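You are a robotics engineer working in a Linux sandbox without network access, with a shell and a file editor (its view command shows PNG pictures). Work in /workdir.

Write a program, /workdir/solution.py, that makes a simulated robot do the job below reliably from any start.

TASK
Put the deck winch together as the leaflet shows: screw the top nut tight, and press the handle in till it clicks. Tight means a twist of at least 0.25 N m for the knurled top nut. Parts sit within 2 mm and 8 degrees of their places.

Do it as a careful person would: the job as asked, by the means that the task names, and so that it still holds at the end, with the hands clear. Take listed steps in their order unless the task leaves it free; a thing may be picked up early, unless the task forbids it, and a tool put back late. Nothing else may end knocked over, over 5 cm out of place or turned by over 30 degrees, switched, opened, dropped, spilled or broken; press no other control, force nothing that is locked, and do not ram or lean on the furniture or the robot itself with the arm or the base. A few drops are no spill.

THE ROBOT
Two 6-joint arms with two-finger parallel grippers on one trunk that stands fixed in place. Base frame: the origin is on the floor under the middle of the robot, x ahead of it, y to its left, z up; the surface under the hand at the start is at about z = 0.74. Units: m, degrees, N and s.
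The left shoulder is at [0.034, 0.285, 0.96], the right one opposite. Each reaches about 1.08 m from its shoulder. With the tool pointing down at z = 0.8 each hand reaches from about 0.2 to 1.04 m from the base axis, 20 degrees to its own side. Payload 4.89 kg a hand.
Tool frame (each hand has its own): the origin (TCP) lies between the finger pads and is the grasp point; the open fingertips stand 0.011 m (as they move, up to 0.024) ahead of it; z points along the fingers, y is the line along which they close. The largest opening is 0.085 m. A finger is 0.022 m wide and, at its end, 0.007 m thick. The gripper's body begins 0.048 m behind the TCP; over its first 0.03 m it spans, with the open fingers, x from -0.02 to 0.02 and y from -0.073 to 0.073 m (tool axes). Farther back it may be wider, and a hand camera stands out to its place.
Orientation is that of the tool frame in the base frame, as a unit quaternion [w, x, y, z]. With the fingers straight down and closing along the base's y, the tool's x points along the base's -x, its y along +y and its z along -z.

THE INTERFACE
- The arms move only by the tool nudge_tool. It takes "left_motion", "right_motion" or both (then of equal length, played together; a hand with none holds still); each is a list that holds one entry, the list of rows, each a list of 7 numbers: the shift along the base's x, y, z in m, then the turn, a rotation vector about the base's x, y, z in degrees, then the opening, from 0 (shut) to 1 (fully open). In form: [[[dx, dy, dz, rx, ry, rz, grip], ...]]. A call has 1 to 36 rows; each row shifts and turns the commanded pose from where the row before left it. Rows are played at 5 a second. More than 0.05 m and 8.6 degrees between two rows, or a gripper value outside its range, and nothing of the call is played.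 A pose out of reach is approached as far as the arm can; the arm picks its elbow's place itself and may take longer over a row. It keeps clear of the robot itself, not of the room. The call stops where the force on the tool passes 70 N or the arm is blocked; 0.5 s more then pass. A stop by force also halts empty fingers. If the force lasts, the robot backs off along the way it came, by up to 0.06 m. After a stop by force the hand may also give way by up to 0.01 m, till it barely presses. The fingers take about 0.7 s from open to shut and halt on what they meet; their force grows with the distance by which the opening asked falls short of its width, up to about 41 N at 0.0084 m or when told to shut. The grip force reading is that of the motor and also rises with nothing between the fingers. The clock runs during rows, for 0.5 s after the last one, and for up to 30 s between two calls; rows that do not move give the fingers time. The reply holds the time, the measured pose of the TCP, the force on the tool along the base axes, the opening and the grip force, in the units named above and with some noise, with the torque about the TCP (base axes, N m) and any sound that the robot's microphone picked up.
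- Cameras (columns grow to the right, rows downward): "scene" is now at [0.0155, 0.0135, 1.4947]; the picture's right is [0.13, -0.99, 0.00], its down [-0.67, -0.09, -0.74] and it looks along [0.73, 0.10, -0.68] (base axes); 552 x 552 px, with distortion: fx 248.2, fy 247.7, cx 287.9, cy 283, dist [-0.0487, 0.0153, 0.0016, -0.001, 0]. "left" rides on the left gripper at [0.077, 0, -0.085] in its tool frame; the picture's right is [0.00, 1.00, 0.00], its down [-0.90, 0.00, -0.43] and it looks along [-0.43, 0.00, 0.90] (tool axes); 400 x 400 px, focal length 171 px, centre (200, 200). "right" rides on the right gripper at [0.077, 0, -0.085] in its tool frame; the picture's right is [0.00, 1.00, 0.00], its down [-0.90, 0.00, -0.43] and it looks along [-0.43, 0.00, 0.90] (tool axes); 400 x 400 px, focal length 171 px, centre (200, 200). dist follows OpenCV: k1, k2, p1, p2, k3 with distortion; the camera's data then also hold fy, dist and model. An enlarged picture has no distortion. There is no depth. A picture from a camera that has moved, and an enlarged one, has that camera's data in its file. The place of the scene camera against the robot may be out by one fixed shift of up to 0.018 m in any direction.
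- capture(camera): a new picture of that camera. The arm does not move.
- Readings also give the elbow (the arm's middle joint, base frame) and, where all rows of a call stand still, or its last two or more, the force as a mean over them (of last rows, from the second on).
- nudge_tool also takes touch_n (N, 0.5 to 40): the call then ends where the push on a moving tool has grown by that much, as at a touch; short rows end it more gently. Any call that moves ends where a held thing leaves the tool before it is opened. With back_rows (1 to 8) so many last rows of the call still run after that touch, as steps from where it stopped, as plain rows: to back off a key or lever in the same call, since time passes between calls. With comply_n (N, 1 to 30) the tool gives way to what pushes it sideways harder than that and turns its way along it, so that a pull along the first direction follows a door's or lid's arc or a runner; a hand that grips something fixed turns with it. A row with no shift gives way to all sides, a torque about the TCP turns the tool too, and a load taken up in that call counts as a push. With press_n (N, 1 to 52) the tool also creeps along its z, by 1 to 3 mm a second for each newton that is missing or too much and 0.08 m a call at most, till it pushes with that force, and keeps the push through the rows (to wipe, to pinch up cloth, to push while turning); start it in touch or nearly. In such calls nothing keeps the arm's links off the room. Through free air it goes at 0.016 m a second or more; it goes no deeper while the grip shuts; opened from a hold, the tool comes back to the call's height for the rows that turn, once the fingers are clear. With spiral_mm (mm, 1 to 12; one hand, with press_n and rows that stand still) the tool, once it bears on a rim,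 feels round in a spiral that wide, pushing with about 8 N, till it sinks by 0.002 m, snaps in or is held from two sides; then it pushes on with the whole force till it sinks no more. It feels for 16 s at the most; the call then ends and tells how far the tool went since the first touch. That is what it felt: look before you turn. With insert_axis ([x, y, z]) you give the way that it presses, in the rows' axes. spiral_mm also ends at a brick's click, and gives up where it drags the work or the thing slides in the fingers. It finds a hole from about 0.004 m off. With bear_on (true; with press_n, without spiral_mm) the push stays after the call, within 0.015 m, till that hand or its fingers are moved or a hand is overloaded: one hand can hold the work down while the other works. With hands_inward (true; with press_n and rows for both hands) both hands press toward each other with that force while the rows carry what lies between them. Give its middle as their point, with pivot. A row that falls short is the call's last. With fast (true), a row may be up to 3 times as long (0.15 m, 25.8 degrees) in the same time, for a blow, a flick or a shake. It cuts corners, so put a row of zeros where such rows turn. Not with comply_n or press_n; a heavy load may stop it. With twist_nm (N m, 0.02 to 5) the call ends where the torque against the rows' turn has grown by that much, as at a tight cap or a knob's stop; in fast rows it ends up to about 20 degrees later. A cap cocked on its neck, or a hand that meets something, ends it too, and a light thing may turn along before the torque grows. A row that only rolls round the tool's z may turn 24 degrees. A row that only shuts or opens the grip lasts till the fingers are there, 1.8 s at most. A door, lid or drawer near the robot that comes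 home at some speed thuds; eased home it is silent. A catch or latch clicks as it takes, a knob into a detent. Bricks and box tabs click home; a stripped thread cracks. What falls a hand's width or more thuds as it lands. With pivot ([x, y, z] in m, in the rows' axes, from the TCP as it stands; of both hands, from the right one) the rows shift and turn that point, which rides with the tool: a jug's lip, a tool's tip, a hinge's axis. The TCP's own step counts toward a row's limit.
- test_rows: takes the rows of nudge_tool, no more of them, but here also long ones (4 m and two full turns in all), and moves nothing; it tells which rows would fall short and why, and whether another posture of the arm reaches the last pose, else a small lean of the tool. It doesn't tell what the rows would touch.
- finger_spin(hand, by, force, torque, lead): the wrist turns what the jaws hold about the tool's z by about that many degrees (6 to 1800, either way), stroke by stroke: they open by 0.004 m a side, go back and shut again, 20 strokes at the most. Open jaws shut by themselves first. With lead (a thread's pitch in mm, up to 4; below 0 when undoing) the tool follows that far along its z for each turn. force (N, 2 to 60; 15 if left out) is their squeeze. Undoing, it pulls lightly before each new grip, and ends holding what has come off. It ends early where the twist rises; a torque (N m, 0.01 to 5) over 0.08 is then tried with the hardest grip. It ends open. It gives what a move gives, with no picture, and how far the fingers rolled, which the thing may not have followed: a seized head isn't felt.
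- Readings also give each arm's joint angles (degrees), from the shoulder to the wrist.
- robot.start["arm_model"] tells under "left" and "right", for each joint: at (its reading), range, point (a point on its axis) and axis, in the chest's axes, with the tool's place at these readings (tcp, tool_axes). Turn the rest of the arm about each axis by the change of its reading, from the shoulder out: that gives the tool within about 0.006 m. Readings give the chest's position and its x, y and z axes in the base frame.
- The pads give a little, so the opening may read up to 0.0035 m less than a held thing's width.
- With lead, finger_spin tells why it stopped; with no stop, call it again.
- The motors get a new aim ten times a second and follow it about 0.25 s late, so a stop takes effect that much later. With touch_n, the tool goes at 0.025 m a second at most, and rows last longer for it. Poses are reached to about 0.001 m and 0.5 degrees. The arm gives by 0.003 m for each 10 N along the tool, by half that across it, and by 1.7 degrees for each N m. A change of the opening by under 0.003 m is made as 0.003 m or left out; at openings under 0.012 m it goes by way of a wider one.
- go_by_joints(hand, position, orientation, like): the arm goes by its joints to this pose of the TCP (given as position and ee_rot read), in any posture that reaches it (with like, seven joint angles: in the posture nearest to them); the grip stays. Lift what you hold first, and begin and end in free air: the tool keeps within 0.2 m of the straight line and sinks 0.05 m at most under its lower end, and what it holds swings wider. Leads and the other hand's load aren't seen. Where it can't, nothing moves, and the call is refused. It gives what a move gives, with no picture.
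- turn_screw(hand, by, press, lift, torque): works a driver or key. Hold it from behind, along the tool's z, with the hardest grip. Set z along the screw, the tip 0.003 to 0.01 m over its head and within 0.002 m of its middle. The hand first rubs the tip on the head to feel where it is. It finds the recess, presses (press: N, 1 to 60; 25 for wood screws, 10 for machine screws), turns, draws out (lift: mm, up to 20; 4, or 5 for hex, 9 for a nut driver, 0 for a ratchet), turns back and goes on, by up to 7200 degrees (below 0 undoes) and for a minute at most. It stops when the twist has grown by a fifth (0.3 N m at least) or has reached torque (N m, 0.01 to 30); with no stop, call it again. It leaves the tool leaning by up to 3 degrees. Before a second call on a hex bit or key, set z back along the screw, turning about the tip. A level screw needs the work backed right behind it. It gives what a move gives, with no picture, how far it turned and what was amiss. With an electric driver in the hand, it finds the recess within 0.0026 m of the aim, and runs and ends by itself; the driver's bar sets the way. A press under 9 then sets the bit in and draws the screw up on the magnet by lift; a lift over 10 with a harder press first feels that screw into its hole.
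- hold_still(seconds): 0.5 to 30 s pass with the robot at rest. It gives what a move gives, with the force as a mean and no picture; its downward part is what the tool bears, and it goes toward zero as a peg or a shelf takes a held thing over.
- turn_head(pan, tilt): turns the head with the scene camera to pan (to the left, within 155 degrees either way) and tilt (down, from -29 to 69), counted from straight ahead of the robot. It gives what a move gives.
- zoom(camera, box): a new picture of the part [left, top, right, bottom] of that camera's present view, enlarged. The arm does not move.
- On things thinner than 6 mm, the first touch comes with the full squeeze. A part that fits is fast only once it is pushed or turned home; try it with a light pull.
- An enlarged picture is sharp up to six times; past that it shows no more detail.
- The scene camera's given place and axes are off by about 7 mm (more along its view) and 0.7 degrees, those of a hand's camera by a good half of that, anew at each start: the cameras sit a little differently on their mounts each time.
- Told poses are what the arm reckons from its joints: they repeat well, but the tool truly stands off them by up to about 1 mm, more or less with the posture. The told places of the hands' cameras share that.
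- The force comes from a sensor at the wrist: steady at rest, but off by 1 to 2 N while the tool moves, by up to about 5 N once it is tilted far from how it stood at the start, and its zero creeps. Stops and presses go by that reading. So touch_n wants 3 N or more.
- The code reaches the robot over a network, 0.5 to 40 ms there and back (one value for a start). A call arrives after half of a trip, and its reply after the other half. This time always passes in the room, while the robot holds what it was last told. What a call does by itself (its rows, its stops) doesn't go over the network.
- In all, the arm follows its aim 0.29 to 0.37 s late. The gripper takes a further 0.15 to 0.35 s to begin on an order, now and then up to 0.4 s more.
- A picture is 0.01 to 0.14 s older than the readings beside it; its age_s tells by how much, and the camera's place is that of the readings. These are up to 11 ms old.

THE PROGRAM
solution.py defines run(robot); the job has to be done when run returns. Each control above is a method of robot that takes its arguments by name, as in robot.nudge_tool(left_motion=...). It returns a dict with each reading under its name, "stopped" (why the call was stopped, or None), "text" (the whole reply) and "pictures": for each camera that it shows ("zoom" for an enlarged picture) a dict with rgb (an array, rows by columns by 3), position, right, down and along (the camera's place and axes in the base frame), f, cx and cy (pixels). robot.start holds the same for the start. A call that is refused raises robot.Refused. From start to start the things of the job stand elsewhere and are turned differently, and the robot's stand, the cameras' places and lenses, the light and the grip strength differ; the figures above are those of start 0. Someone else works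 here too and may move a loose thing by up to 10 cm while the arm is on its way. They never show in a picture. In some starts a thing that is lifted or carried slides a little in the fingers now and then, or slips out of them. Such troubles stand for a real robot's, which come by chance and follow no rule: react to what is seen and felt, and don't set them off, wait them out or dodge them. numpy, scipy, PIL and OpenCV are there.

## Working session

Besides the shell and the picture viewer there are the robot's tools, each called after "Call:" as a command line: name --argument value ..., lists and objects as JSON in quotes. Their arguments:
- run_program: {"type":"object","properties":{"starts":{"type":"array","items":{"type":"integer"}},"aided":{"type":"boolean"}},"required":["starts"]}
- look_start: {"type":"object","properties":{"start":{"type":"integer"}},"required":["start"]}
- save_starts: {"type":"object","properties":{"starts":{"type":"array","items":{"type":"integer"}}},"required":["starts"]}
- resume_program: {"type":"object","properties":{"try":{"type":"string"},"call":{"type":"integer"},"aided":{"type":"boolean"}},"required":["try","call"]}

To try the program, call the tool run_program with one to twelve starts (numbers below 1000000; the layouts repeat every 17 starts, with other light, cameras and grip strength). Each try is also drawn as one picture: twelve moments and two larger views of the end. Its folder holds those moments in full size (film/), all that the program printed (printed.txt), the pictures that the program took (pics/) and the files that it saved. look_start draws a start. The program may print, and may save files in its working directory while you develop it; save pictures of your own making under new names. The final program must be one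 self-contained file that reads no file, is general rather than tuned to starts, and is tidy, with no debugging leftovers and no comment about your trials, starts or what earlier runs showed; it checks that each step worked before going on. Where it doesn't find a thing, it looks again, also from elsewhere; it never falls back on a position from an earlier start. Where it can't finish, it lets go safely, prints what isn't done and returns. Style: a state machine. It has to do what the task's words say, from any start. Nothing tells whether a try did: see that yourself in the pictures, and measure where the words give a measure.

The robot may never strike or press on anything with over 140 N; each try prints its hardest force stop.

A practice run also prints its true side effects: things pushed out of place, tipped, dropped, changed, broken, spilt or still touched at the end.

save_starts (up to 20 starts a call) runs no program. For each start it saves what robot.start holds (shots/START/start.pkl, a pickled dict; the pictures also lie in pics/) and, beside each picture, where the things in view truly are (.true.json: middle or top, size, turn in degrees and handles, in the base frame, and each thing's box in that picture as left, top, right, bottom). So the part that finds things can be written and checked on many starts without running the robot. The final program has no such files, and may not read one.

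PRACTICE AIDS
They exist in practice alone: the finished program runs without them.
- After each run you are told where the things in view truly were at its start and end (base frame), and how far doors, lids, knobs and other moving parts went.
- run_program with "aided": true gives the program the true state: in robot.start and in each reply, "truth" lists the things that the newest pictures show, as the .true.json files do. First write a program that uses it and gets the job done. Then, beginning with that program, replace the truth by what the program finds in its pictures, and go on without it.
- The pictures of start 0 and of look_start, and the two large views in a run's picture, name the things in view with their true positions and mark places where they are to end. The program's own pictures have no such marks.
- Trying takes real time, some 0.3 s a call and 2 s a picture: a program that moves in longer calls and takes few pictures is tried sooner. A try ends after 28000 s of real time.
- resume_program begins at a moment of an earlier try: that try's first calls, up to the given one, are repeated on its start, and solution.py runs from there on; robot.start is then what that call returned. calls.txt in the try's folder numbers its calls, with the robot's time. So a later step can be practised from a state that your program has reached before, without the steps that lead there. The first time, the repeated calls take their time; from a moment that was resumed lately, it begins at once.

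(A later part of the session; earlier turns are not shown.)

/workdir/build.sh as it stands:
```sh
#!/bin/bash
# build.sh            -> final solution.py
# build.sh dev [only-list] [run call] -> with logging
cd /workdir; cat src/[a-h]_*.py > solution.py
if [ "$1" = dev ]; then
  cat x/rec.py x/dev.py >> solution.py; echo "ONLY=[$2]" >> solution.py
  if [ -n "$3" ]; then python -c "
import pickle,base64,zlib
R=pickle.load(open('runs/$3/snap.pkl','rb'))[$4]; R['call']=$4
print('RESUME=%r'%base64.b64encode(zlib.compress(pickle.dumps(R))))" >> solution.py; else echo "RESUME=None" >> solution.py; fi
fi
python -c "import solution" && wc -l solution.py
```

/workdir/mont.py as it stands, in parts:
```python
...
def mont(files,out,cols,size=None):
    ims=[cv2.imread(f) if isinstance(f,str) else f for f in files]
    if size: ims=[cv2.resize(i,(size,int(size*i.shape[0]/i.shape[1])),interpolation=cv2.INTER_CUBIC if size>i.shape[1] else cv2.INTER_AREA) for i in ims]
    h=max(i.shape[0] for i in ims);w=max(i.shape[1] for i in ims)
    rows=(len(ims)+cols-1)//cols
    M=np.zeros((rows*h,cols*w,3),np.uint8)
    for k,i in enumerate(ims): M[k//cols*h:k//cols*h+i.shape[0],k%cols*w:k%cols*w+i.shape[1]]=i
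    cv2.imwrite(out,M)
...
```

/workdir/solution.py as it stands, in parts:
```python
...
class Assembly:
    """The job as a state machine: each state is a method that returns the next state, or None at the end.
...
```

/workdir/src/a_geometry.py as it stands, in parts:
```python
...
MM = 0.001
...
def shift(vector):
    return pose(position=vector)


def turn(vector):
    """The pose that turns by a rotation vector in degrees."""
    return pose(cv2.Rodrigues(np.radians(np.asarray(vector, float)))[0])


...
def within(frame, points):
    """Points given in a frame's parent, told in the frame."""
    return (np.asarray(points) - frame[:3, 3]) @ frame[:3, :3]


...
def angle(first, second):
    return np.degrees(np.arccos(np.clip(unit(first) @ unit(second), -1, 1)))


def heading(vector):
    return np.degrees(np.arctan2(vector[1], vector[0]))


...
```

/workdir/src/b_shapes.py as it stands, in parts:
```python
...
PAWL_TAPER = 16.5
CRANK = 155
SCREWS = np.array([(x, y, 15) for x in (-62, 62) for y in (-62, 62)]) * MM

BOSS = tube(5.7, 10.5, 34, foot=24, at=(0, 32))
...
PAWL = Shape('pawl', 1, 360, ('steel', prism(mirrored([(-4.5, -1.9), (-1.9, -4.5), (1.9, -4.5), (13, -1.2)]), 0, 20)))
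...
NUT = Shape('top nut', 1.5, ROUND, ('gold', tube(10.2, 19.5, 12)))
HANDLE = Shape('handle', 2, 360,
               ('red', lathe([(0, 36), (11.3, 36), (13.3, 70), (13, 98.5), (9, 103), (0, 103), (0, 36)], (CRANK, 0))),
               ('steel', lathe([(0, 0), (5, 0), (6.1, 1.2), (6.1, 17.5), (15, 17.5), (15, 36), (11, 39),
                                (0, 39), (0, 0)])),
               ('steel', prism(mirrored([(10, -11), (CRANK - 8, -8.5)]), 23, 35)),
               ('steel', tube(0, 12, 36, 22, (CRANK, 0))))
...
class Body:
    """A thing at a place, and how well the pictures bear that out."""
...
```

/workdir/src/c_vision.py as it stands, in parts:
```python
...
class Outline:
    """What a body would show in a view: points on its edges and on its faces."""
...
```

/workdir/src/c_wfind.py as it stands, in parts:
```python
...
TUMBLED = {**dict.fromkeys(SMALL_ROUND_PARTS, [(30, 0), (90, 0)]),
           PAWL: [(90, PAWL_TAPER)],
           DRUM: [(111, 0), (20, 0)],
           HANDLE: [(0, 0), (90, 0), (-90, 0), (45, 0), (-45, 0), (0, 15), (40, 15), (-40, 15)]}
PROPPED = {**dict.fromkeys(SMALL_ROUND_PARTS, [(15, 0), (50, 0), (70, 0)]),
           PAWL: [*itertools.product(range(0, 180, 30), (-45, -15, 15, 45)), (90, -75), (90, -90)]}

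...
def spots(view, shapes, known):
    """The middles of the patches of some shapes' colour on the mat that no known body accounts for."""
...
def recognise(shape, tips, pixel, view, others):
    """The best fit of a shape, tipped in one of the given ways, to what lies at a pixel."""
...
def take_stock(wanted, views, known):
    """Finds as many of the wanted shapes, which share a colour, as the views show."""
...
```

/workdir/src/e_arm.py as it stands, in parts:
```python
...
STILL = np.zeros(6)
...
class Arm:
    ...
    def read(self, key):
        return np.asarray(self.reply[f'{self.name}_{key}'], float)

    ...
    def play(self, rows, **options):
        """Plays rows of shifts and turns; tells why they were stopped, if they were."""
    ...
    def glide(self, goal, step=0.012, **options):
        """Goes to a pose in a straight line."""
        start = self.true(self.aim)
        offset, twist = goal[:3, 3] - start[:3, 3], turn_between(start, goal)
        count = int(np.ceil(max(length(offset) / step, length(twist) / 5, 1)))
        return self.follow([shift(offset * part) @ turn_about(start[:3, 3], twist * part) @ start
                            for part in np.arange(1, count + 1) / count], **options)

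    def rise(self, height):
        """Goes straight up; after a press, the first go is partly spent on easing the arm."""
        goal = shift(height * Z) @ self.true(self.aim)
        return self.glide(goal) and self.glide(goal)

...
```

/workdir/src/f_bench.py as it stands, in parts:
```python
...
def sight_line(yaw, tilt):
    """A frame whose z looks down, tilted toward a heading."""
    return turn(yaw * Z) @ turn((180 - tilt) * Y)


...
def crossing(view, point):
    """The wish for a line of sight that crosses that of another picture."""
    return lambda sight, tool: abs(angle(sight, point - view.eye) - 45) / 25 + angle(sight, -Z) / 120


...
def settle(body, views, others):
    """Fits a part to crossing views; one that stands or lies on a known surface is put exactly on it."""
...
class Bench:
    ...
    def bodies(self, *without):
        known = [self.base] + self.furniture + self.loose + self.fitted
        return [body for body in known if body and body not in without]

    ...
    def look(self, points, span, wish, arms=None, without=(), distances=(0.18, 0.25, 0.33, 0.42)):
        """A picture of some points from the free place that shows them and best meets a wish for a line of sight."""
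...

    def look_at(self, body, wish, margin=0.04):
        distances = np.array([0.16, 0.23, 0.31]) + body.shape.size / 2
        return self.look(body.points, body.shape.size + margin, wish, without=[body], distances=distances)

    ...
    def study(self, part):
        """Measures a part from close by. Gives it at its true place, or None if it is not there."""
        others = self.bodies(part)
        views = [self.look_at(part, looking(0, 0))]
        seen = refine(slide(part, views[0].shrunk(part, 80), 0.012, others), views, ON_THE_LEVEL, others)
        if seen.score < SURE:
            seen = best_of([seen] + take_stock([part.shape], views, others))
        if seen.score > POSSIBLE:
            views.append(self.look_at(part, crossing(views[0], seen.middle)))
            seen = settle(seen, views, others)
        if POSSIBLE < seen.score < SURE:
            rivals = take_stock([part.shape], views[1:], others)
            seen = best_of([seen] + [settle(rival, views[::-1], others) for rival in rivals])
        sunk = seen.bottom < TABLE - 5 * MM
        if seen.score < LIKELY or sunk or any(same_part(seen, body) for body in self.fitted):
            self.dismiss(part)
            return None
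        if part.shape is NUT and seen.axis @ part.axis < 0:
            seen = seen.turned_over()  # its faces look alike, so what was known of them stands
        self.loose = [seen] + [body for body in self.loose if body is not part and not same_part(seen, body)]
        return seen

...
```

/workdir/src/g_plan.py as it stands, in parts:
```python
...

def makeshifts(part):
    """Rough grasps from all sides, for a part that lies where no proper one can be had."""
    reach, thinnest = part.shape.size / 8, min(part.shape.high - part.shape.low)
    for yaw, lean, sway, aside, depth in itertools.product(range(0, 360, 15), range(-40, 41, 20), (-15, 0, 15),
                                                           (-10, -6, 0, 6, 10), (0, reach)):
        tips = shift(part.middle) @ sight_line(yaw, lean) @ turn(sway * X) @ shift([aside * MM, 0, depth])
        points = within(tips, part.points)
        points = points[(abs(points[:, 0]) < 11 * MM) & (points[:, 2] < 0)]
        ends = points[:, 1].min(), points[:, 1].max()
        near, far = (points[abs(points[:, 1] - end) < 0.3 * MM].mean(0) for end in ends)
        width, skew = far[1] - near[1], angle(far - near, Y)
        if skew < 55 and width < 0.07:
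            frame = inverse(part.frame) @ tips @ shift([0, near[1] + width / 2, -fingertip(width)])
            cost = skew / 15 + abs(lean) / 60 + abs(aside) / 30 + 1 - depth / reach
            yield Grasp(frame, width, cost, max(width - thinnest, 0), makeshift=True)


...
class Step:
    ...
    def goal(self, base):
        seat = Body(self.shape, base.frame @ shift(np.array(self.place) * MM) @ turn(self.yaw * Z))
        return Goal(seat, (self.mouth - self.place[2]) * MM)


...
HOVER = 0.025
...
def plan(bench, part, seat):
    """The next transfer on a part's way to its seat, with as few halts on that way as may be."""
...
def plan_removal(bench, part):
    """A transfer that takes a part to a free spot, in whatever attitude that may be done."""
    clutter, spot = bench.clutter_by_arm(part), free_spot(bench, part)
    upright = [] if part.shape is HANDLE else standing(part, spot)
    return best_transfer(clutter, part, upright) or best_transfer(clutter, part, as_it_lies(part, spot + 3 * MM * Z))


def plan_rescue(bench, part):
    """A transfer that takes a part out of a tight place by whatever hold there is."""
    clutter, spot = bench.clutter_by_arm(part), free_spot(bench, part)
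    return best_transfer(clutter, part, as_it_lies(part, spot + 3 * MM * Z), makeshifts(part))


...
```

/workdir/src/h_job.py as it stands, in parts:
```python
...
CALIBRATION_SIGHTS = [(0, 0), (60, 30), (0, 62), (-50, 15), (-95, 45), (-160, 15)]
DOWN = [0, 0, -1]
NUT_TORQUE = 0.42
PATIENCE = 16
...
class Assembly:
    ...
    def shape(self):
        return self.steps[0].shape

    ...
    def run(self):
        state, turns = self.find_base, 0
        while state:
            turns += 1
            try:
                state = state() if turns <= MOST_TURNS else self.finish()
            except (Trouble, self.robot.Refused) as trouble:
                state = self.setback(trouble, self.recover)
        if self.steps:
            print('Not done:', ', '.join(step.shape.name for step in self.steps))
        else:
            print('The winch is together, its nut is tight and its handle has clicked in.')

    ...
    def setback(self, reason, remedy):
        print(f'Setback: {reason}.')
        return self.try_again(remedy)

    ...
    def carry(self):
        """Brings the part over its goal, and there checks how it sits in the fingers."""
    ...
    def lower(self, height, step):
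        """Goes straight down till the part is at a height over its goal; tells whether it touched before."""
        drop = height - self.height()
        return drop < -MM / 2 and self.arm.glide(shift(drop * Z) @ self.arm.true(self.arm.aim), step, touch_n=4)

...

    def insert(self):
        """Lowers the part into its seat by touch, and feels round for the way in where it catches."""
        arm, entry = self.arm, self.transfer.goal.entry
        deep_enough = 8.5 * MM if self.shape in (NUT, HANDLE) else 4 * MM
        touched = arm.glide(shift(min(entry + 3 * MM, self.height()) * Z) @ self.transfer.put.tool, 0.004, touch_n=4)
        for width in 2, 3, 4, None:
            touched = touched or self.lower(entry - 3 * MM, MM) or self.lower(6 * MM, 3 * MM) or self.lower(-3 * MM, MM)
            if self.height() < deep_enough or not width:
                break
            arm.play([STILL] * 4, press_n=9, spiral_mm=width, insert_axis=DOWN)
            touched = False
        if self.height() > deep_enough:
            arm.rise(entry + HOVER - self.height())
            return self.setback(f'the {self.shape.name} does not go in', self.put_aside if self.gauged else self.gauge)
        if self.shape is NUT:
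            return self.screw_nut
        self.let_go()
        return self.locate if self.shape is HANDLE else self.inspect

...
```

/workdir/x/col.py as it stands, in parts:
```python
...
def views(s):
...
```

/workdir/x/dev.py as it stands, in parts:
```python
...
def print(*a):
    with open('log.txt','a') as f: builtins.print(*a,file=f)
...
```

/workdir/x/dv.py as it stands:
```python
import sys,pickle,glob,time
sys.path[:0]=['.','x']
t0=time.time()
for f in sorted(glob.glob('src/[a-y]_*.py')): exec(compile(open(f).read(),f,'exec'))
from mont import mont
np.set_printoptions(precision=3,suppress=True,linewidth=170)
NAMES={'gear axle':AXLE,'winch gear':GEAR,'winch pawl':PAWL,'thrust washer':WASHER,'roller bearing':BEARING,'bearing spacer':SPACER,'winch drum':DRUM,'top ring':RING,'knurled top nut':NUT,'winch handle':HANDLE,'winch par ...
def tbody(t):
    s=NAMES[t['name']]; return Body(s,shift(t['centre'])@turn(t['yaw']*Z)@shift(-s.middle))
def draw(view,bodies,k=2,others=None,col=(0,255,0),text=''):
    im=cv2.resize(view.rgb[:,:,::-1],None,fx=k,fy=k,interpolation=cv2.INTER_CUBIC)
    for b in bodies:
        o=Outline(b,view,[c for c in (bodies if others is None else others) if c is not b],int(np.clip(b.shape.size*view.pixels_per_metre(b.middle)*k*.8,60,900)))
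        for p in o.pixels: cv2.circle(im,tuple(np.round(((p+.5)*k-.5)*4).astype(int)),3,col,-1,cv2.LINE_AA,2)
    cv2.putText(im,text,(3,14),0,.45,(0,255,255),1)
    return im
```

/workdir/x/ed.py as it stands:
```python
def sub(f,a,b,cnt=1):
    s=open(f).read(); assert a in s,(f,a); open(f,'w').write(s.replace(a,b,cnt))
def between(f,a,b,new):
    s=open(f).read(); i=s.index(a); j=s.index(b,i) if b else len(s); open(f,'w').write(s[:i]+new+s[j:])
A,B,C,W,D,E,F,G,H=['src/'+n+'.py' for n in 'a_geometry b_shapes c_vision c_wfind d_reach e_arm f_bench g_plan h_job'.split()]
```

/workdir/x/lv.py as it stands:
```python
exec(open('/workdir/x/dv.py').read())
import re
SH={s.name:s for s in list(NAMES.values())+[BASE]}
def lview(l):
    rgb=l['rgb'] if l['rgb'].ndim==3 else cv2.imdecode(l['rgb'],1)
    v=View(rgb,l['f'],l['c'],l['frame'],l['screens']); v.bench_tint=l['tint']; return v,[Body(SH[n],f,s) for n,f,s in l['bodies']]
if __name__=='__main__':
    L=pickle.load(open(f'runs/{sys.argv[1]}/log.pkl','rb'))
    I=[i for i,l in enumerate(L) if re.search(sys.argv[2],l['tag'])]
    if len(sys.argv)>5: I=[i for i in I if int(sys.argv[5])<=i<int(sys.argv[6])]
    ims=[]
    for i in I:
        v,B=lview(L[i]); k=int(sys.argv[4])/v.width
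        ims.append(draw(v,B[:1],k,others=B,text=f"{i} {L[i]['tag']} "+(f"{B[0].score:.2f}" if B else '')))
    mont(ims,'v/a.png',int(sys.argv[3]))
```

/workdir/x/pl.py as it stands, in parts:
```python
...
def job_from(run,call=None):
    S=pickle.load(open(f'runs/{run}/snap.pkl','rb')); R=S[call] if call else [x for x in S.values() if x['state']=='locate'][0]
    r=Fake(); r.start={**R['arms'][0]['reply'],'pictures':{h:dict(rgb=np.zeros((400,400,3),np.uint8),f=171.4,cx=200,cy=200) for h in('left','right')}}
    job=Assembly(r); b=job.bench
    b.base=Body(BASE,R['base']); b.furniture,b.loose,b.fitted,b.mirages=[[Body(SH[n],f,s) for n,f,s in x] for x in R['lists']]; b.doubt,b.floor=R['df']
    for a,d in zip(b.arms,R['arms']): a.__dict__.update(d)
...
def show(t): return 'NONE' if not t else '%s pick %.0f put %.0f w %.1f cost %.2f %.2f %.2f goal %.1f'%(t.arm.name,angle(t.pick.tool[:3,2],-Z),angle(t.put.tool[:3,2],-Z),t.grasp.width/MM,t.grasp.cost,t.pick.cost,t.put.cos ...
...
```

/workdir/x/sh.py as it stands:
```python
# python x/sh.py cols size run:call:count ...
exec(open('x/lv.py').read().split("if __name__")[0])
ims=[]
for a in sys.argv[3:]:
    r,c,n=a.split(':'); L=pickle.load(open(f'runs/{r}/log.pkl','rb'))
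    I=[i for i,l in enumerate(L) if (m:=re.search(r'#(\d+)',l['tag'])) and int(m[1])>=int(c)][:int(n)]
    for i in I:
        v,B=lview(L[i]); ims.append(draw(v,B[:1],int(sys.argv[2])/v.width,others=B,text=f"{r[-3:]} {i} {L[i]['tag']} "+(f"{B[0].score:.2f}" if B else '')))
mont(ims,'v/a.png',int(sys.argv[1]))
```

```bash
cd /workdir && python - <<'EOF'
exec(open('x/ed.py').read())
between(H,"    def insert(self):","        if self.shape is NUT:\n            return self.screw_nut",'''    def sink(self):
        """Goes on down till the part touches, slowly at the mouth of its seat and at the end."""
        for height, step in (self.transfer.goal.entry - 3 * MM, MM), (6 * MM, 3 * MM), (-3 * MM, MM):
            if self.lower(height, step):
                break

    def feel_round(self, attempt):
        """Seeks the way in. The handle, which a steady push would tip in the fingers, is lifted and moved a little."""
        if self.shape is HANDLE:
            aside = np.array(PROBES[attempt]) * MM
            self.arm.glide(shift(np.r_[aside, self.height() + 3 * MM]) @ self.transfer.put.tool)
        else:
            self.arm.play([STILL] * 4, press_n=9, spiral_mm=2 + attempt, insert_axis=DOWN)

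    def insert(self):
        """Lowers the part into its seat by touch, and feels round for the way in where it catches."""
        arm, entry = self.arm, self.transfer.goal.entry
        deep_enough = 8.5 * MM if self.shape in (NUT, HANDLE) else 4 * MM
        if not arm.glide(shift(min(entry + 3 * MM, self.height()) * Z) @ self.transfer.put.tool, 0.004, touch_n=4):
            self.sink()
        for attempt in range(len(PROBES) if self.shape is HANDLE else 3):
            if self.height() > deep_enough:
                self.feel_round(attempt)
                self.sink()
        if self.height() > deep_enough:
            arm.rise(entry + HOVER - self.height())
            return self.setback(f'the {self.shape.name} does not go in', self.put_aside if self.gauged else self.gauge)
''')
sub(H,"DOWN = [0, 0, -1]\n","PROBES = [(0, 0), (1.3, 0), (-1.3, 0), (0, 1.3), (0, -1.3), (1.6, 1.6), (-1.6, -1.6), (1.6, -1.6), (-1.6, 1.6)]\nDOWN = [0, 0, -1]\n")
sub(H,"""            except (Trouble, self.robot.Refused) as trouble:
                state = self.setback""","""            except (Trouble, self.robot.Refused, ValueError) as trouble:
                state = self.setback""")
EOF
sed -n '/def sink/,/def sits/p' src/h_job.py; python x/sh.py 4 400 030_start51:573:12; cat x/pl.py
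```

```text
    def sink(self):
        """Goes on down till the part touches, slowly at the mouth of its seat and at the end."""
        for height, step in (self.transfer.goal.entry - 3 * MM, MM), (6 * MM, 3 * MM), (-3 * MM, MM):
            if self.lower(height, step):
                break

    def feel_round(self, attempt):
        """Seeks the way in. The handle, which a steady push would tip in the fingers, is lifted and moved a little."""
        if self.shape is HANDLE:
            aside = np.array(PROBES[attempt]) * MM
            self.arm.glide(shift(np.r_[aside, self.height() + 3 * MM]) @ self.transfer.put.tool)
        else:
            self.arm.play([STILL] * 4, press_n=9, spiral_mm=2 + attempt, insert_axis=DOWN)

    def insert(self):
        """Lowers the part into its seat by touch, and feels round for the way in where it catches."""
        arm, entry = self.arm, self.transfer.goal.entry
        deep_enough = 8.5 * MM if self.shape in (NUT, HANDLE) else 4 * MM
        if not arm.glide(shift(min(entry + 3 * MM, self.height()) * Z) @ self.transfer.put.tool, 0.004, touch_n=4):
            self.sink()
        for attempt in range(len(PROBES) if self.shape is HANDLE else 3):
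            if self.height() > deep_enough:
                self.feel_round(attempt)
                self.sink()
        if self.height() > deep_enough:
            arm.rise(entry + HOVER - self.height())
            return self.setback(f'the {self.shape.name} does not go in', self.put_aside if self.gauged else self.gauge)
        if self.shape is NUT:
            return self.screw_nut
        self.let_go()
        return self.locate if self.shape is HANDLE else self.inspect

    def sits(self):
# offline bench from a snapshot
__name__='x'
exec(open('/workdir/x/lv.py').read())
class Fake:
    class Refused(Exception): pass
def job_from(run,call=None):
    S=pickle.load(open(f'runs/{run}/snap.pkl','rb')); R=S[call] if call else [x for x in S.values() if x['state']=='locate'][0]
    r=Fake(); r.start={**R['arms'][0]['reply'],'pictures':{h:dict(rgb=np.zeros((400,400,3),np.uint8),f=171.4,cx=200,cy=200) for h in('left','right')}}
    job=Assembly(r); b=job.bench
    b.base=Body(BASE,R['base']); b.furniture,b.loose,b.fitted,b.mirages=[[Body(SH[n],f,s) for n,f,s in x] for x in R['lists']]; b.doubt,b.floor=R['df']
    for a,d in zip(b.arms,R['arms']): a.__dict__.update(d)
    job.steps=STEPS[-R['n']:]; return job
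def show(t): return 'NONE' if not t else '%s pick %.0f put %.0f w %.1f cost %.2f %.2f %.2f goal %.1f'%(t.arm.name,angle(t.pick.tool[:3,2],-Z),angle(t.put.tool[:3,2],-Z),t.grasp.width/MM,t.grasp.cost,t.pick.cost,t.put.cost,t.goal.cost)
def chain(job,part,seat):
    out=[]
    for _ in range(5):
        t0=time.time(); t=plan(job.bench,part,seat); out.append(show(t)+' %.0fs'%(time.time()-t0)+(' SEAT' if t and t.goal.entry else ''))
        if not t or t.goal.entry: break
        if part in job.bench.loose: job.bench.loose.remove(part)
        part=t.goal.body
    return ' | '.join(out)
```

View /workdir/v/a.png

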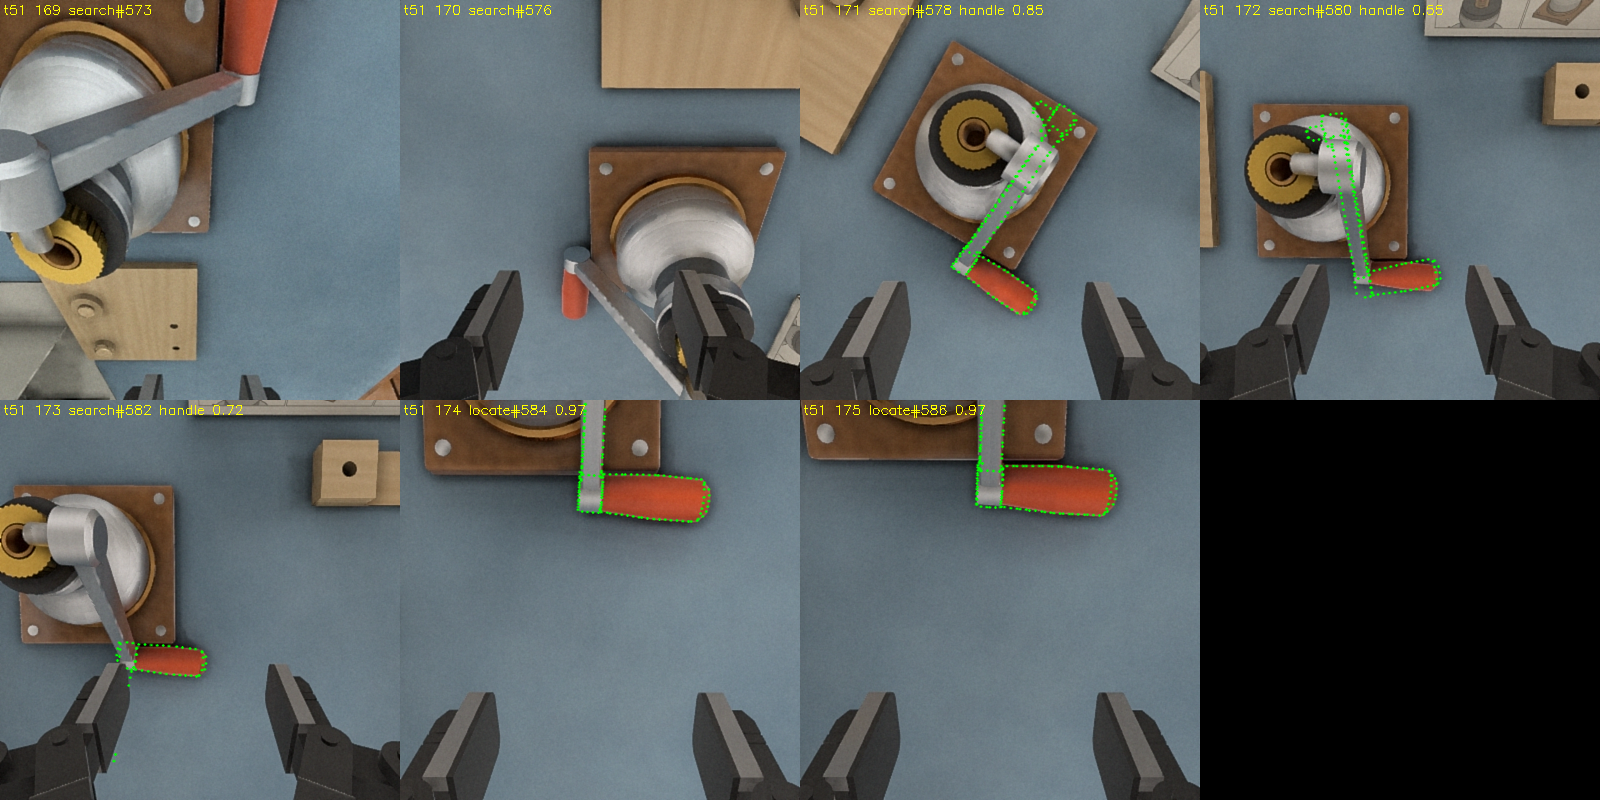

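```bash
cd /workdir && cat > x/hp.py <<'EOF'
exec(open('x/lv.py').read().split("if __name__")[0])
STEEP=[*itertools.product((-90,-45,0,45,90),(50,)),(90,30),(-90,30),(90,-45),(-90,-45),(0,-45)]
def d(b): return '%.2f %s y%.0f t%.0f s%.2f'%(b.score,(b.middle/MM).round(),heading(b.frame[:3,0]),angle(b.axis,Z),Outline(b,v,known).share)
L=pickle.load(open(f'runs/{sys.argv[1]}/log.pkl','rb')); ims=[]
for i in map(int,sys.argv[2:]):
    l=L[i]; v,B=lview(l); known=[Body(SH[n],f,s) for n,f,s in l['known'] if n!='handle']
    for p in list(spots(v,[HANDLE],known))[:1]:
        t0=time.time(); a=recognise(HANDLE,TUMBLED[HANDLE],p,v,known); b=recognise(HANDLE,STEEP,p,v,known)
        print(i,d(a),'|',d(b),'%.0fs'%(time.time()-t0),flush=True); ims.append(draw(v,[b],400/v.width,others=known,text=str(i)))
mont(ims,'v/a.png',4)
EOF
timeout 550 python x/hp.py 030_start51 161 163 164 165 166 167 168 170 171 172 173 174
```

```text
161 0.50 [777. -54. 752.] y177 t95 s0.66 | 0.82 [745. -58. 815.] y175 t90 s0.93 3s
163 0.52 [778. -69. 756.] y172 t93 s0.59 | 0.62 [647. -93. 814.] y-6 t91 s0.42 2s
164 0.44 [773. -48. 755.] y-175 t81 s0.69 | 0.83 [745. -57. 817.] y176 t90 s0.89 3s
165 0.44 [779. -61. 754.] y175 t94 s0.81 | 0.79 [745. -57. 817.] y176 t90 s0.90 2s
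166 0.32 [772. -62. 788.] y175 t42 s0.56 | 0.80 [746. -58. 816.] y175 t90 s0.91 2s
167 0.73 [772. -47. 756.] y-175 t110 s0.62 | 0.90 [748. -56. 814.] y177 t90 s0.69 2s
168 0.49 [775. -46. 757.] y-174 t80 s0.65 | 0.82 [745. -57. 817.] y176 t90 s0.86 2s
170 0.36 [777. -70. 779.] y167 t39 s0.42 | 0.85 [746. -60. 814.] y174 t90 s0.69 3s
171 0.56 [776. -57. 745.] y179 t78 s0.65 | 0.52 [752. -60. 816.] y172 t92 s0.93 3s
172 0.49 [773. -44. 760.] y-172 t85 s0.65 | 0.87 [746. -57. 817.] y176 t90 s0.86 3s
173 0.72 [631. -36. 757.] y-14 t110 s0.51 | 0.81 [746. -57. 817.] y176 t90 s0.90 3s
174 1.01 [777. -56. 756.] y178 t96 s0.60 | 1.04 [747. -57. 814.] y176 t90 s0.61 2s
```

View /workdir/v/a.png

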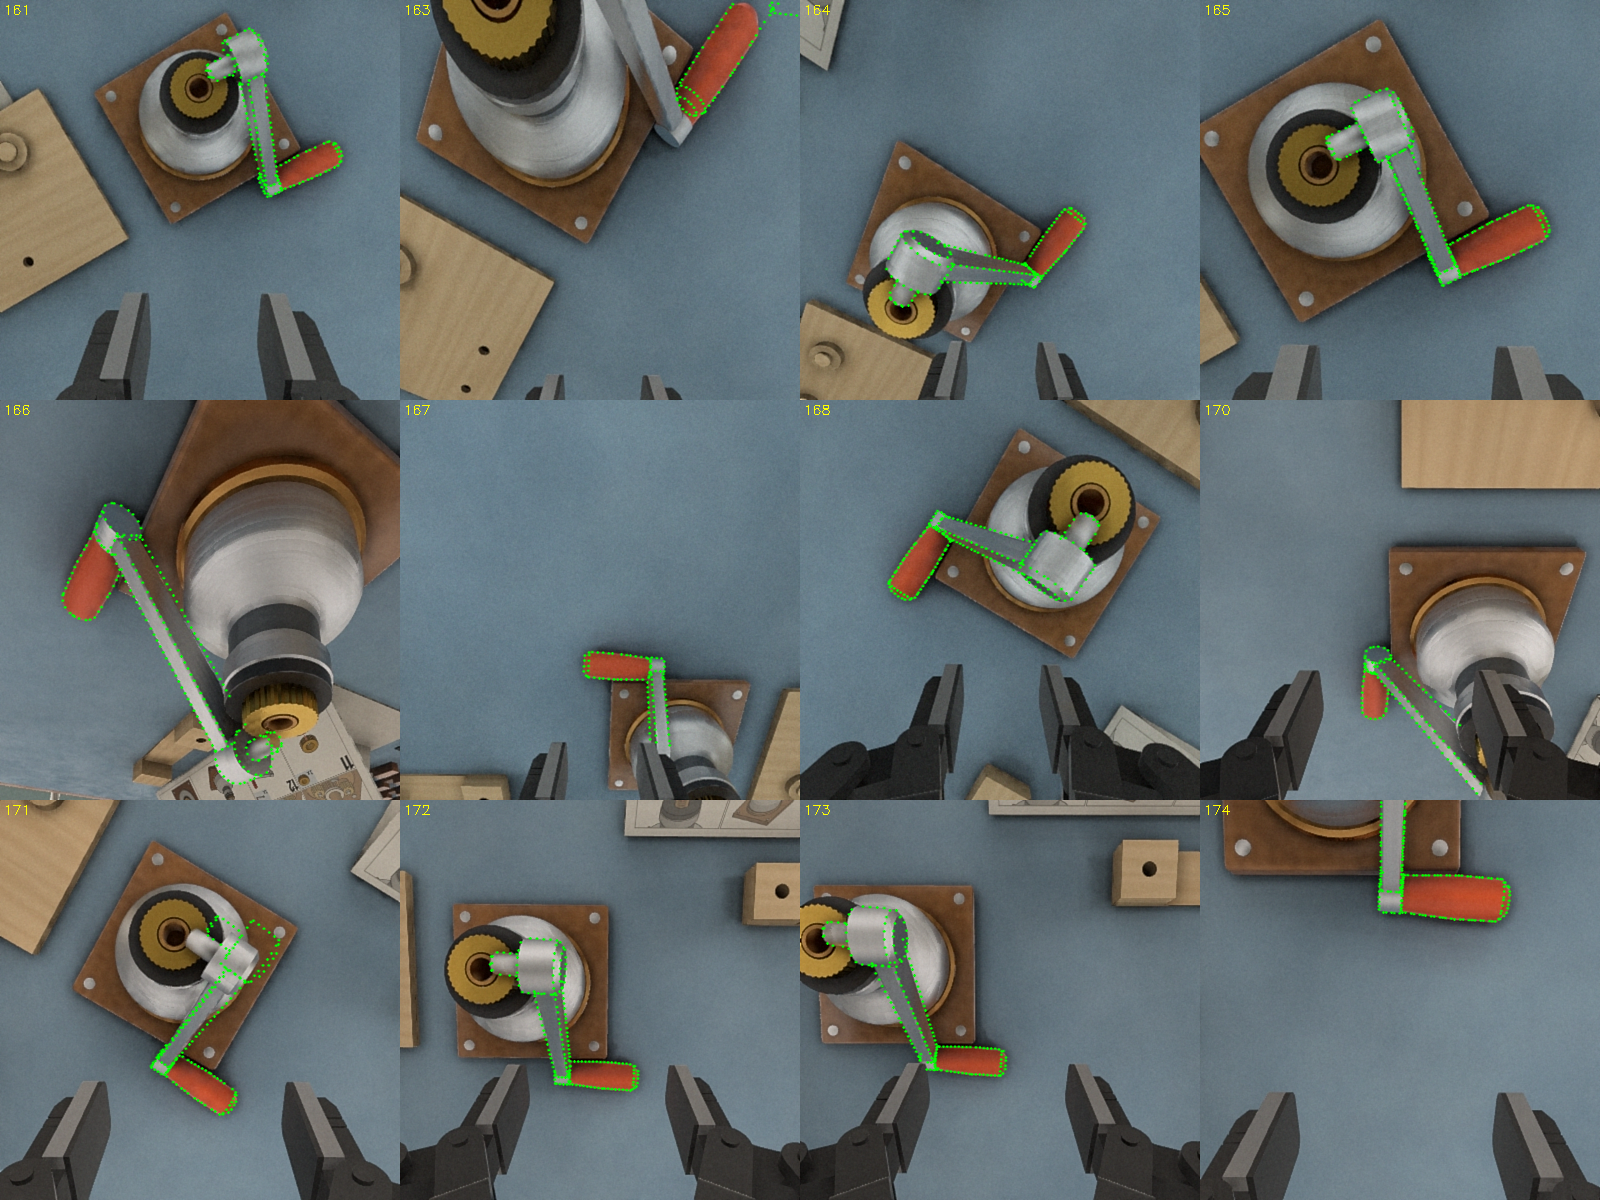

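```bash
cd /workdir && python - <<'EOF'
exec(open('x/ed.py').read())
sub(W,"""           PAWL: [*itertools.product(range(0, 180, 30), (-45, -15, 15, 45)), (90, -75), (90, -90)]}""",
"""           PAWL: [*itertools.product(range(0, 180, 30), (-45, -15, 15, 45)), (90, -75), (90, -90)],
           HANDLE: [*itertools.product((-90, 0, 90), (-45, 30, 50)), (45, 50), (-45, 50)]}""")
sub(F,"""    def look_at(self, body, wish, margin=0.04):
        distances = np.array([0.16, 0.23, 0.31]) + body.shape.size / 2
        return self.look(body.points, body.shape.size + margin, wish, without=[body], distances=distances)""",
"""    def look_at(self, body, wish, margin=0.04, without=()):
        distances = np.array([0.16, 0.23, 0.31]) + body.shape.size / 2
        return self.look(body.points, body.shape.size + margin, wish, without=[body, *without], distances=distances)""")
sub(F,"views.append(self.look_at(part, crossing(views[0], seen.middle)))","views.append(self.look_at(seen, crossing(views[0], seen.middle), without=[part]))")
between(G,"def makeshifts(part):","        ends = points[:, 1].min()",'''def makeshifts(part):
    """Rough grasps from all sides, for a part that lies where no proper one can be had."""
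    reach, thinnest = min(part.shape.size / 8, 8 * MM), min(part.shape.high - part.shape.low)
    middle = carry(part.frame, BALANCE_POINT) if part.shape is HANDLE else part.middle
    for yaw, lean, sway, aside, depth in itertools.product(range(0, 360, 15), range(-40, 41, 20), (-15, 0, 15),
                                                           (-10, -6, 0, 6, 10), (0, reach)):
        tips = shift(middle) @ sight_line(yaw, lean) @ turn(sway * X) @ shift([aside * MM, 0, depth])
        points = within(tips, part.points)
        points = points[(abs(points[:, 0]) < 11 * MM) & (points[:, 2] < 0)]
        if not len(points):
            continue
''')
sub(B,"CRANK = 155\n","CRANK = 155\nBALANCE_POINT = np.array([90, 0, 29]) * MM\n")
EOF
cat > x/t1.py <<'EOF'
exec(open('x/pl.py').read())
job=job_from('030_start51',582); b=job.bench
L=pickle.load(open('runs/030_start51/log.pkl','rb')); V=[lview(L[i])[0] for i in (161,166)]; b.loose=[]
t0=time.time(); h=take_stock([HANDLE],V[:1],b.bodies())[0]; h=settle(h,V,b.bodies()); print(h.score,h.middle,time.time()-t0); b.loose=[h]
for f in (lambda:plan(b,h,job.seat)),(lambda:plan_removal(b,h)),(lambda:plan_rescue(b,h)):
    t0=time.time(); t=f(); print(show(t),t and within(h.frame,carry(t.pick.tool,.02*Z))/MM,time.time()-t0)
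EOF
python x/t1.py
```

```text
0.7939336581925479 [ 0.745 -0.057  0.817] 5.625301122665405
right pick 54 put 46 w 20.5 cost 1.00 1.07 0.42 goal 1.3 [57.294  0.    29.393] 5.125779867172241
left pick 45 put 45 w 12.0 cost 0.47 0.43 0.02 goal 0.0 [89.358 -2.553 29.   ] 2.7145419120788574
right pick 15 put 15 w 23.1 cost 1.52 0.15 0.13 goal 0.0 [98.077 -4.183 35.239] 1.2935123443603516
```

```bash
cd /workdir; cat > x/off.py <<'EOF'

# shifts the handle's aim before it goes in
_ins=Assembly.insert; OFFS=[]
def _ins2(s):
    if s.shape is HANDLE and OFFS:
        o=OFFS.pop(0); print('   OFFSET',o); s.transfer.put.tool=shift(np.r_[o,0]*MM)@s.transfer.put.tool
    return _ins(s)
Assembly.insert=_ins2
EOF
./build.sh dev "" 030_start51 553 && cat x/off.py >> solution.py && echo "LIMIT=2000; OFFS[:]=[(1.2,-1.6)]" >> solution.py
```

```text
2289 solution.py
```

Call:
resume_program --try "030_start51" --call 553 --aided true

```text
start 51: the program ran to its end; ended at 1785 s after 66 calls; force stops 0; side effects: none; picture: runs/031_start51/film.png
truly, at the start (base frame, m): gear axle middle [0.672, 0.081, 0.754], turned 74.0 degrees; winch gear middle [0.614, 0.266, 0.747], turned -126.0 degrees; winch pawl middle [0.665, 0.044, 0.75], turned 99.0 degrees; roller bearing middle [0.726, -0.145, 0.751], turned 110.0 degrees; gear axle middle [0.685, -0.032, 0.754], turned -62.0 degrees; winch gear middle [0.803, 0.405, 0.747], turned -32.0 degrees; winch pawl middle [0.79, -0.22, 0.75], turned -3.0 degrees; roller bearing middle [0.999, 0.055, 0.751], turned 39.0 degrees; thrust washer middle [0.858, 0.267, 0.763], turned -90.0 degrees; bearing spacer middle [0.76, -0.261, 0.746], turned -3.0 degrees; winch drum middle [0.581, -0.243, 0.784], turned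 33.0 degrees; top ring middle [0.855, 0.175, 0.765], turned -90.0 degrees; knurled top nut middle [0.796, 0.086, 0.755], turned -40.0 degrees; winch handle middle [0.89, -0.088, 0.757], turned 83.0 degrees; winch parts board middle [0.81, 0.215, 0.753], turned -90.0 degrees
truly, at the end (base frame, m): gear axle middle [0.79, -0.032, 0.778], turned 118.0 degrees; winch gear middle [0.79, 0.032, 0.781], turned 175.0 degrees; winch pawl middle [0.823, -0.005, 0.774], turned -91.0 degrees; roller bearing middle [0.79, 0.0, 0.806], turned 133.0 degrees; gear axle middle [0.79, 0.032, 0.778], turned -110.0 degrees; winch gear middle [0.79, -0.032, 0.781], turned 80.0 degrees; winch pawl middle [0.757, 0.005, 0.774], turned 90.0 degrees; roller bearing middle [0.79, 0.0, 0.84], turned 47.0 degrees; thrust washer middle [0.79, 0.0, 0.792], turned -137.0 degrees; bearing spacer middle [0.79, 0.0, 0.823], turned 13.0 degrees; winch drum middle [0.79, -0.001, 0.809], turned 65.0 degrees; top ring middle [0.79, 0.0, 0.857], turned -97.0 degrees; knurled top nut middle [0.79, 0.0, 0.867], turned 58.0 degrees; winch handle middle [0.79, -0.077, 0.908], turned -90.0 degrees; anchor down button middle [0.53, -0.746, 0.778], slid to -0.0 (shut 0.0, open 0.003)
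truly, parts that move: anchor down button slides from 0 (shut) to 3 (open) mm: -0 at the start, -0 to -0 on the way, -0 at the end
left 0
```

```bash
cd /workdir; cut -c1-200 runs/031_start51/log.txt
```

```text
[553 t1559 r1393 c2] locate handle
   study handle 0.79 [745.2 -56.9 817.1] yaw 176 tilt 90 err [0.2 0.1 0.1] tt 90
[557 t1575 r1419 c16] approach handle
   plan right pick lean 48 put lean 55 w 20.5 cost 1.15 1.53 0.45 goal 1.3 handle 0.00 [752.1  66.6 907.5] yaw 120 tilt 0
Setback: the handle has moved.
[560 t1586 r1430 c16] locate handle
   study handle 0.82 [752.1 -56.  817. ] yaw 173 tilt 95 err [ 0.1  0.  -0. ] tt 94
[564 t1598 r1476 c51] approach handle
   plan right pick lean 31 put lean 31 w 12.0 cost 0.73 0.10 0.21 goal 2.4 handle 0.82 [540.   -0.  816.9] yaw -127 tilt 95
[567 t1637 r1508 c51] grasp handle
   568 touch_=6 [ 0.17 -0.64  0.62 -0.05  0.14  0.04] F [ 0.1 -0.4  0.4] M [0.03 0.08 0.05] w 28.5 0.2 
[570 t1644 r1518 c51] carry handle
[571 t1648 r1524 c51] set_down handle
   572 touch_=4 [-0.38  0.6   6.22 -0.1   0.18 -0.07] F [ 0.8 -1.2 -0.8] M [0.06 0.18 0.08] w 12.2 51.7 
   573 touch_=4 [-0.48  0.3   3.02 -0.22  0.11  0.  ] F [ 0.9 -0.2  1.4] M [-0.05  0.18  0.09] w 12.2 51.6 ['stopped in row 6 (right hand): TOUCH']
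   574  [-0.48  0.3   3.02 -0.22  0.11  0.  ] F [ 1.1 -0.7  1.2] M [0.   0.21 0.07] w 19.4 0.1 ['heard: thud']
[575 t1655 r1532 c51] locate handle
   study handle 0.90 [553.3  35.6 752.9] yaw -120 tilt 90 err [ 0.3  0.6 -2.1] tt 88
[581 t1680 r1558 c55] approach handle
   plan right pick lean 55 put lean 35 w 26.4 cost 1.18 0.27 0.11 goal 0.0 
[584 t1691 r1567 c55] grasp handle
   585 touch_=6 [ 0.72  0.   -0.88  0.05 -0.22  0.09] F [ 0.5 -0.7  3.1] M [-0.09 -0.25 -0.06] w 42.2 0.0 
[587 t1698 r1576 c55] carry handle
[588 t1705 r1585 c56] gauge handle
   gauged 0.65 [ 1.42  0.8  -0.43 -0.37 -1.3  -0.57] err [ 1.2  1.  -0.3] tt 2
[597 t1734 r1628 c60] carry handle
   OFFSET (1.2, -1.6)
[598 t1736 r1632 c60] insert handle
   599 touch_=4 [-0.1  -0.85 20.66  0.13 -0.02 -0.05] F [ 0.6 -0.6 -1.8] M [-0.06  0.09  0.06] w 27.0 51.6 
   600 touch_=4 [-0.41 -0.65 14.86  0.53 -0.02  0.19] F [-0.3  0.5 -1. ] M [0.2  0.07 0.14] w 27.0 51.7 
   601 touch_=4 [-0.41  0.45  5.36  0.53 -0.02  0.19] F [ 0.   2.6 -2. ] M [0.19 0.05 0.13] w 27.0 51.6 
   602 touch_=4 [-0.41 -0.05  0.36  0.86 -0.13  0.29] F [-0.4  0.9 -0.8] M [ 0.02 -0.03  0.07] w 27.0 51.8 ['stopped in row 8 (right hand): TOUCH']
[604 t1748 r1647 c60] locate handle
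   study handle 0.85 [790.8 -77.  908.4] yaw -90 tilt 0 err [ 0.8  0.  -0.6] tt 0
[608 t1757 r1657 c62] press_handle handle
   611 touch_=4 [790.39   1.38 920.58] F [ 0.  -0.5  1. ] M [0.06 0.06 0.03] w 0.0 41.8 ['stopped in row 15 (right hand): TOUCH']
   612 press_=20 [790.29   1.78 919.48] F [-3.5 -2.3 18.4] M [0.   0.18 0.01] w 0.0 41.1 ['heard: snap']
   613 SHORT [ 21.  53.  41.  94.  90. -69.] [  0.1    0.   -10.3   -0.     0.16   0.  ] F [ 0.4 -1.   0.2] M [0.13 0.07 0.  ] w 0.0 42.0 
[614 t1774 r1676 c62] locate handle
   study handle 0.86 [790.7 -76.6 907.7] yaw -90 tilt 0 err [ 0.7  0.4 -0.3] tt 0
The handle is in place.
[618 t1780 r1684 c63] finish 
The winch is together, its nut is tight and its handle has clicked in.
```

```bash
cd /workdir && ./build.sh dev "" 030_start51 553 && cat x/off.py >> solution.py && echo "LIMIT=2000; OFFS[:]=[(0,2.6)]" >> solution.py
```

```text
2289 solution.py
```

Call:
resume_program --try "030_start51" --call 553 --aided true

```text
start 51: the program ran to its end; ended at 1904 s after 119 calls; force stops 0; side effects: none; picture: runs/032_start51/film.png
truly, at the start (base frame, m): gear axle middle [0.672, 0.081, 0.754], turned 74.0 degrees; winch gear middle [0.614, 0.266, 0.747], turned -126.0 degrees; winch pawl middle [0.665, 0.044, 0.75], turned 99.0 degrees; roller bearing middle [0.726, -0.145, 0.751], turned 110.0 degrees; gear axle middle [0.685, -0.032, 0.754], turned -62.0 degrees; winch gear middle [0.803, 0.405, 0.747], turned -32.0 degrees; winch pawl middle [0.79, -0.22, 0.75], turned -3.0 degrees; roller bearing middle [0.999, 0.055, 0.751], turned 39.0 degrees; thrust washer middle [0.858, 0.267, 0.763], turned -90.0 degrees; bearing spacer middle [0.76, -0.261, 0.746], turned -3.0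 degrees; winch drum middle [0.581, -0.243, 0.784], turned 33.0 degrees; top ring middle [0.855, 0.175, 0.765], turned -90.0 degrees; knurled top nut middle [0.796, 0.086, 0.755], turned -40.0 degrees; winch handle middle [0.89, -0.088, 0.757], turned 83.0 degrees; winch parts board middle [0.81, 0.215, 0.753], turned -90.0 degrees
truly, at the end (base frame, m): winch drum middle [0.79, 0.0, 0.809], turned 66.0 degrees; top ring middle [0.79, 0.0, 0.857], turned -97.0 degrees; knurled top nut middle [0.79, 0.0, 0.867], turned 58.0 degrees; winch handle middle [0.789, -0.077, 0.908], turned -91.0 degrees; anchor down button middle [0.53, -0.746, 0.778], slid to -0.0 (shut 0.0, open 0.003)
truly, parts that move: anchor down button slides from 0 (shut) to 3 (open) mm: -0 at the start, -0 to -0 on the way, -0 at the end
left 0
```

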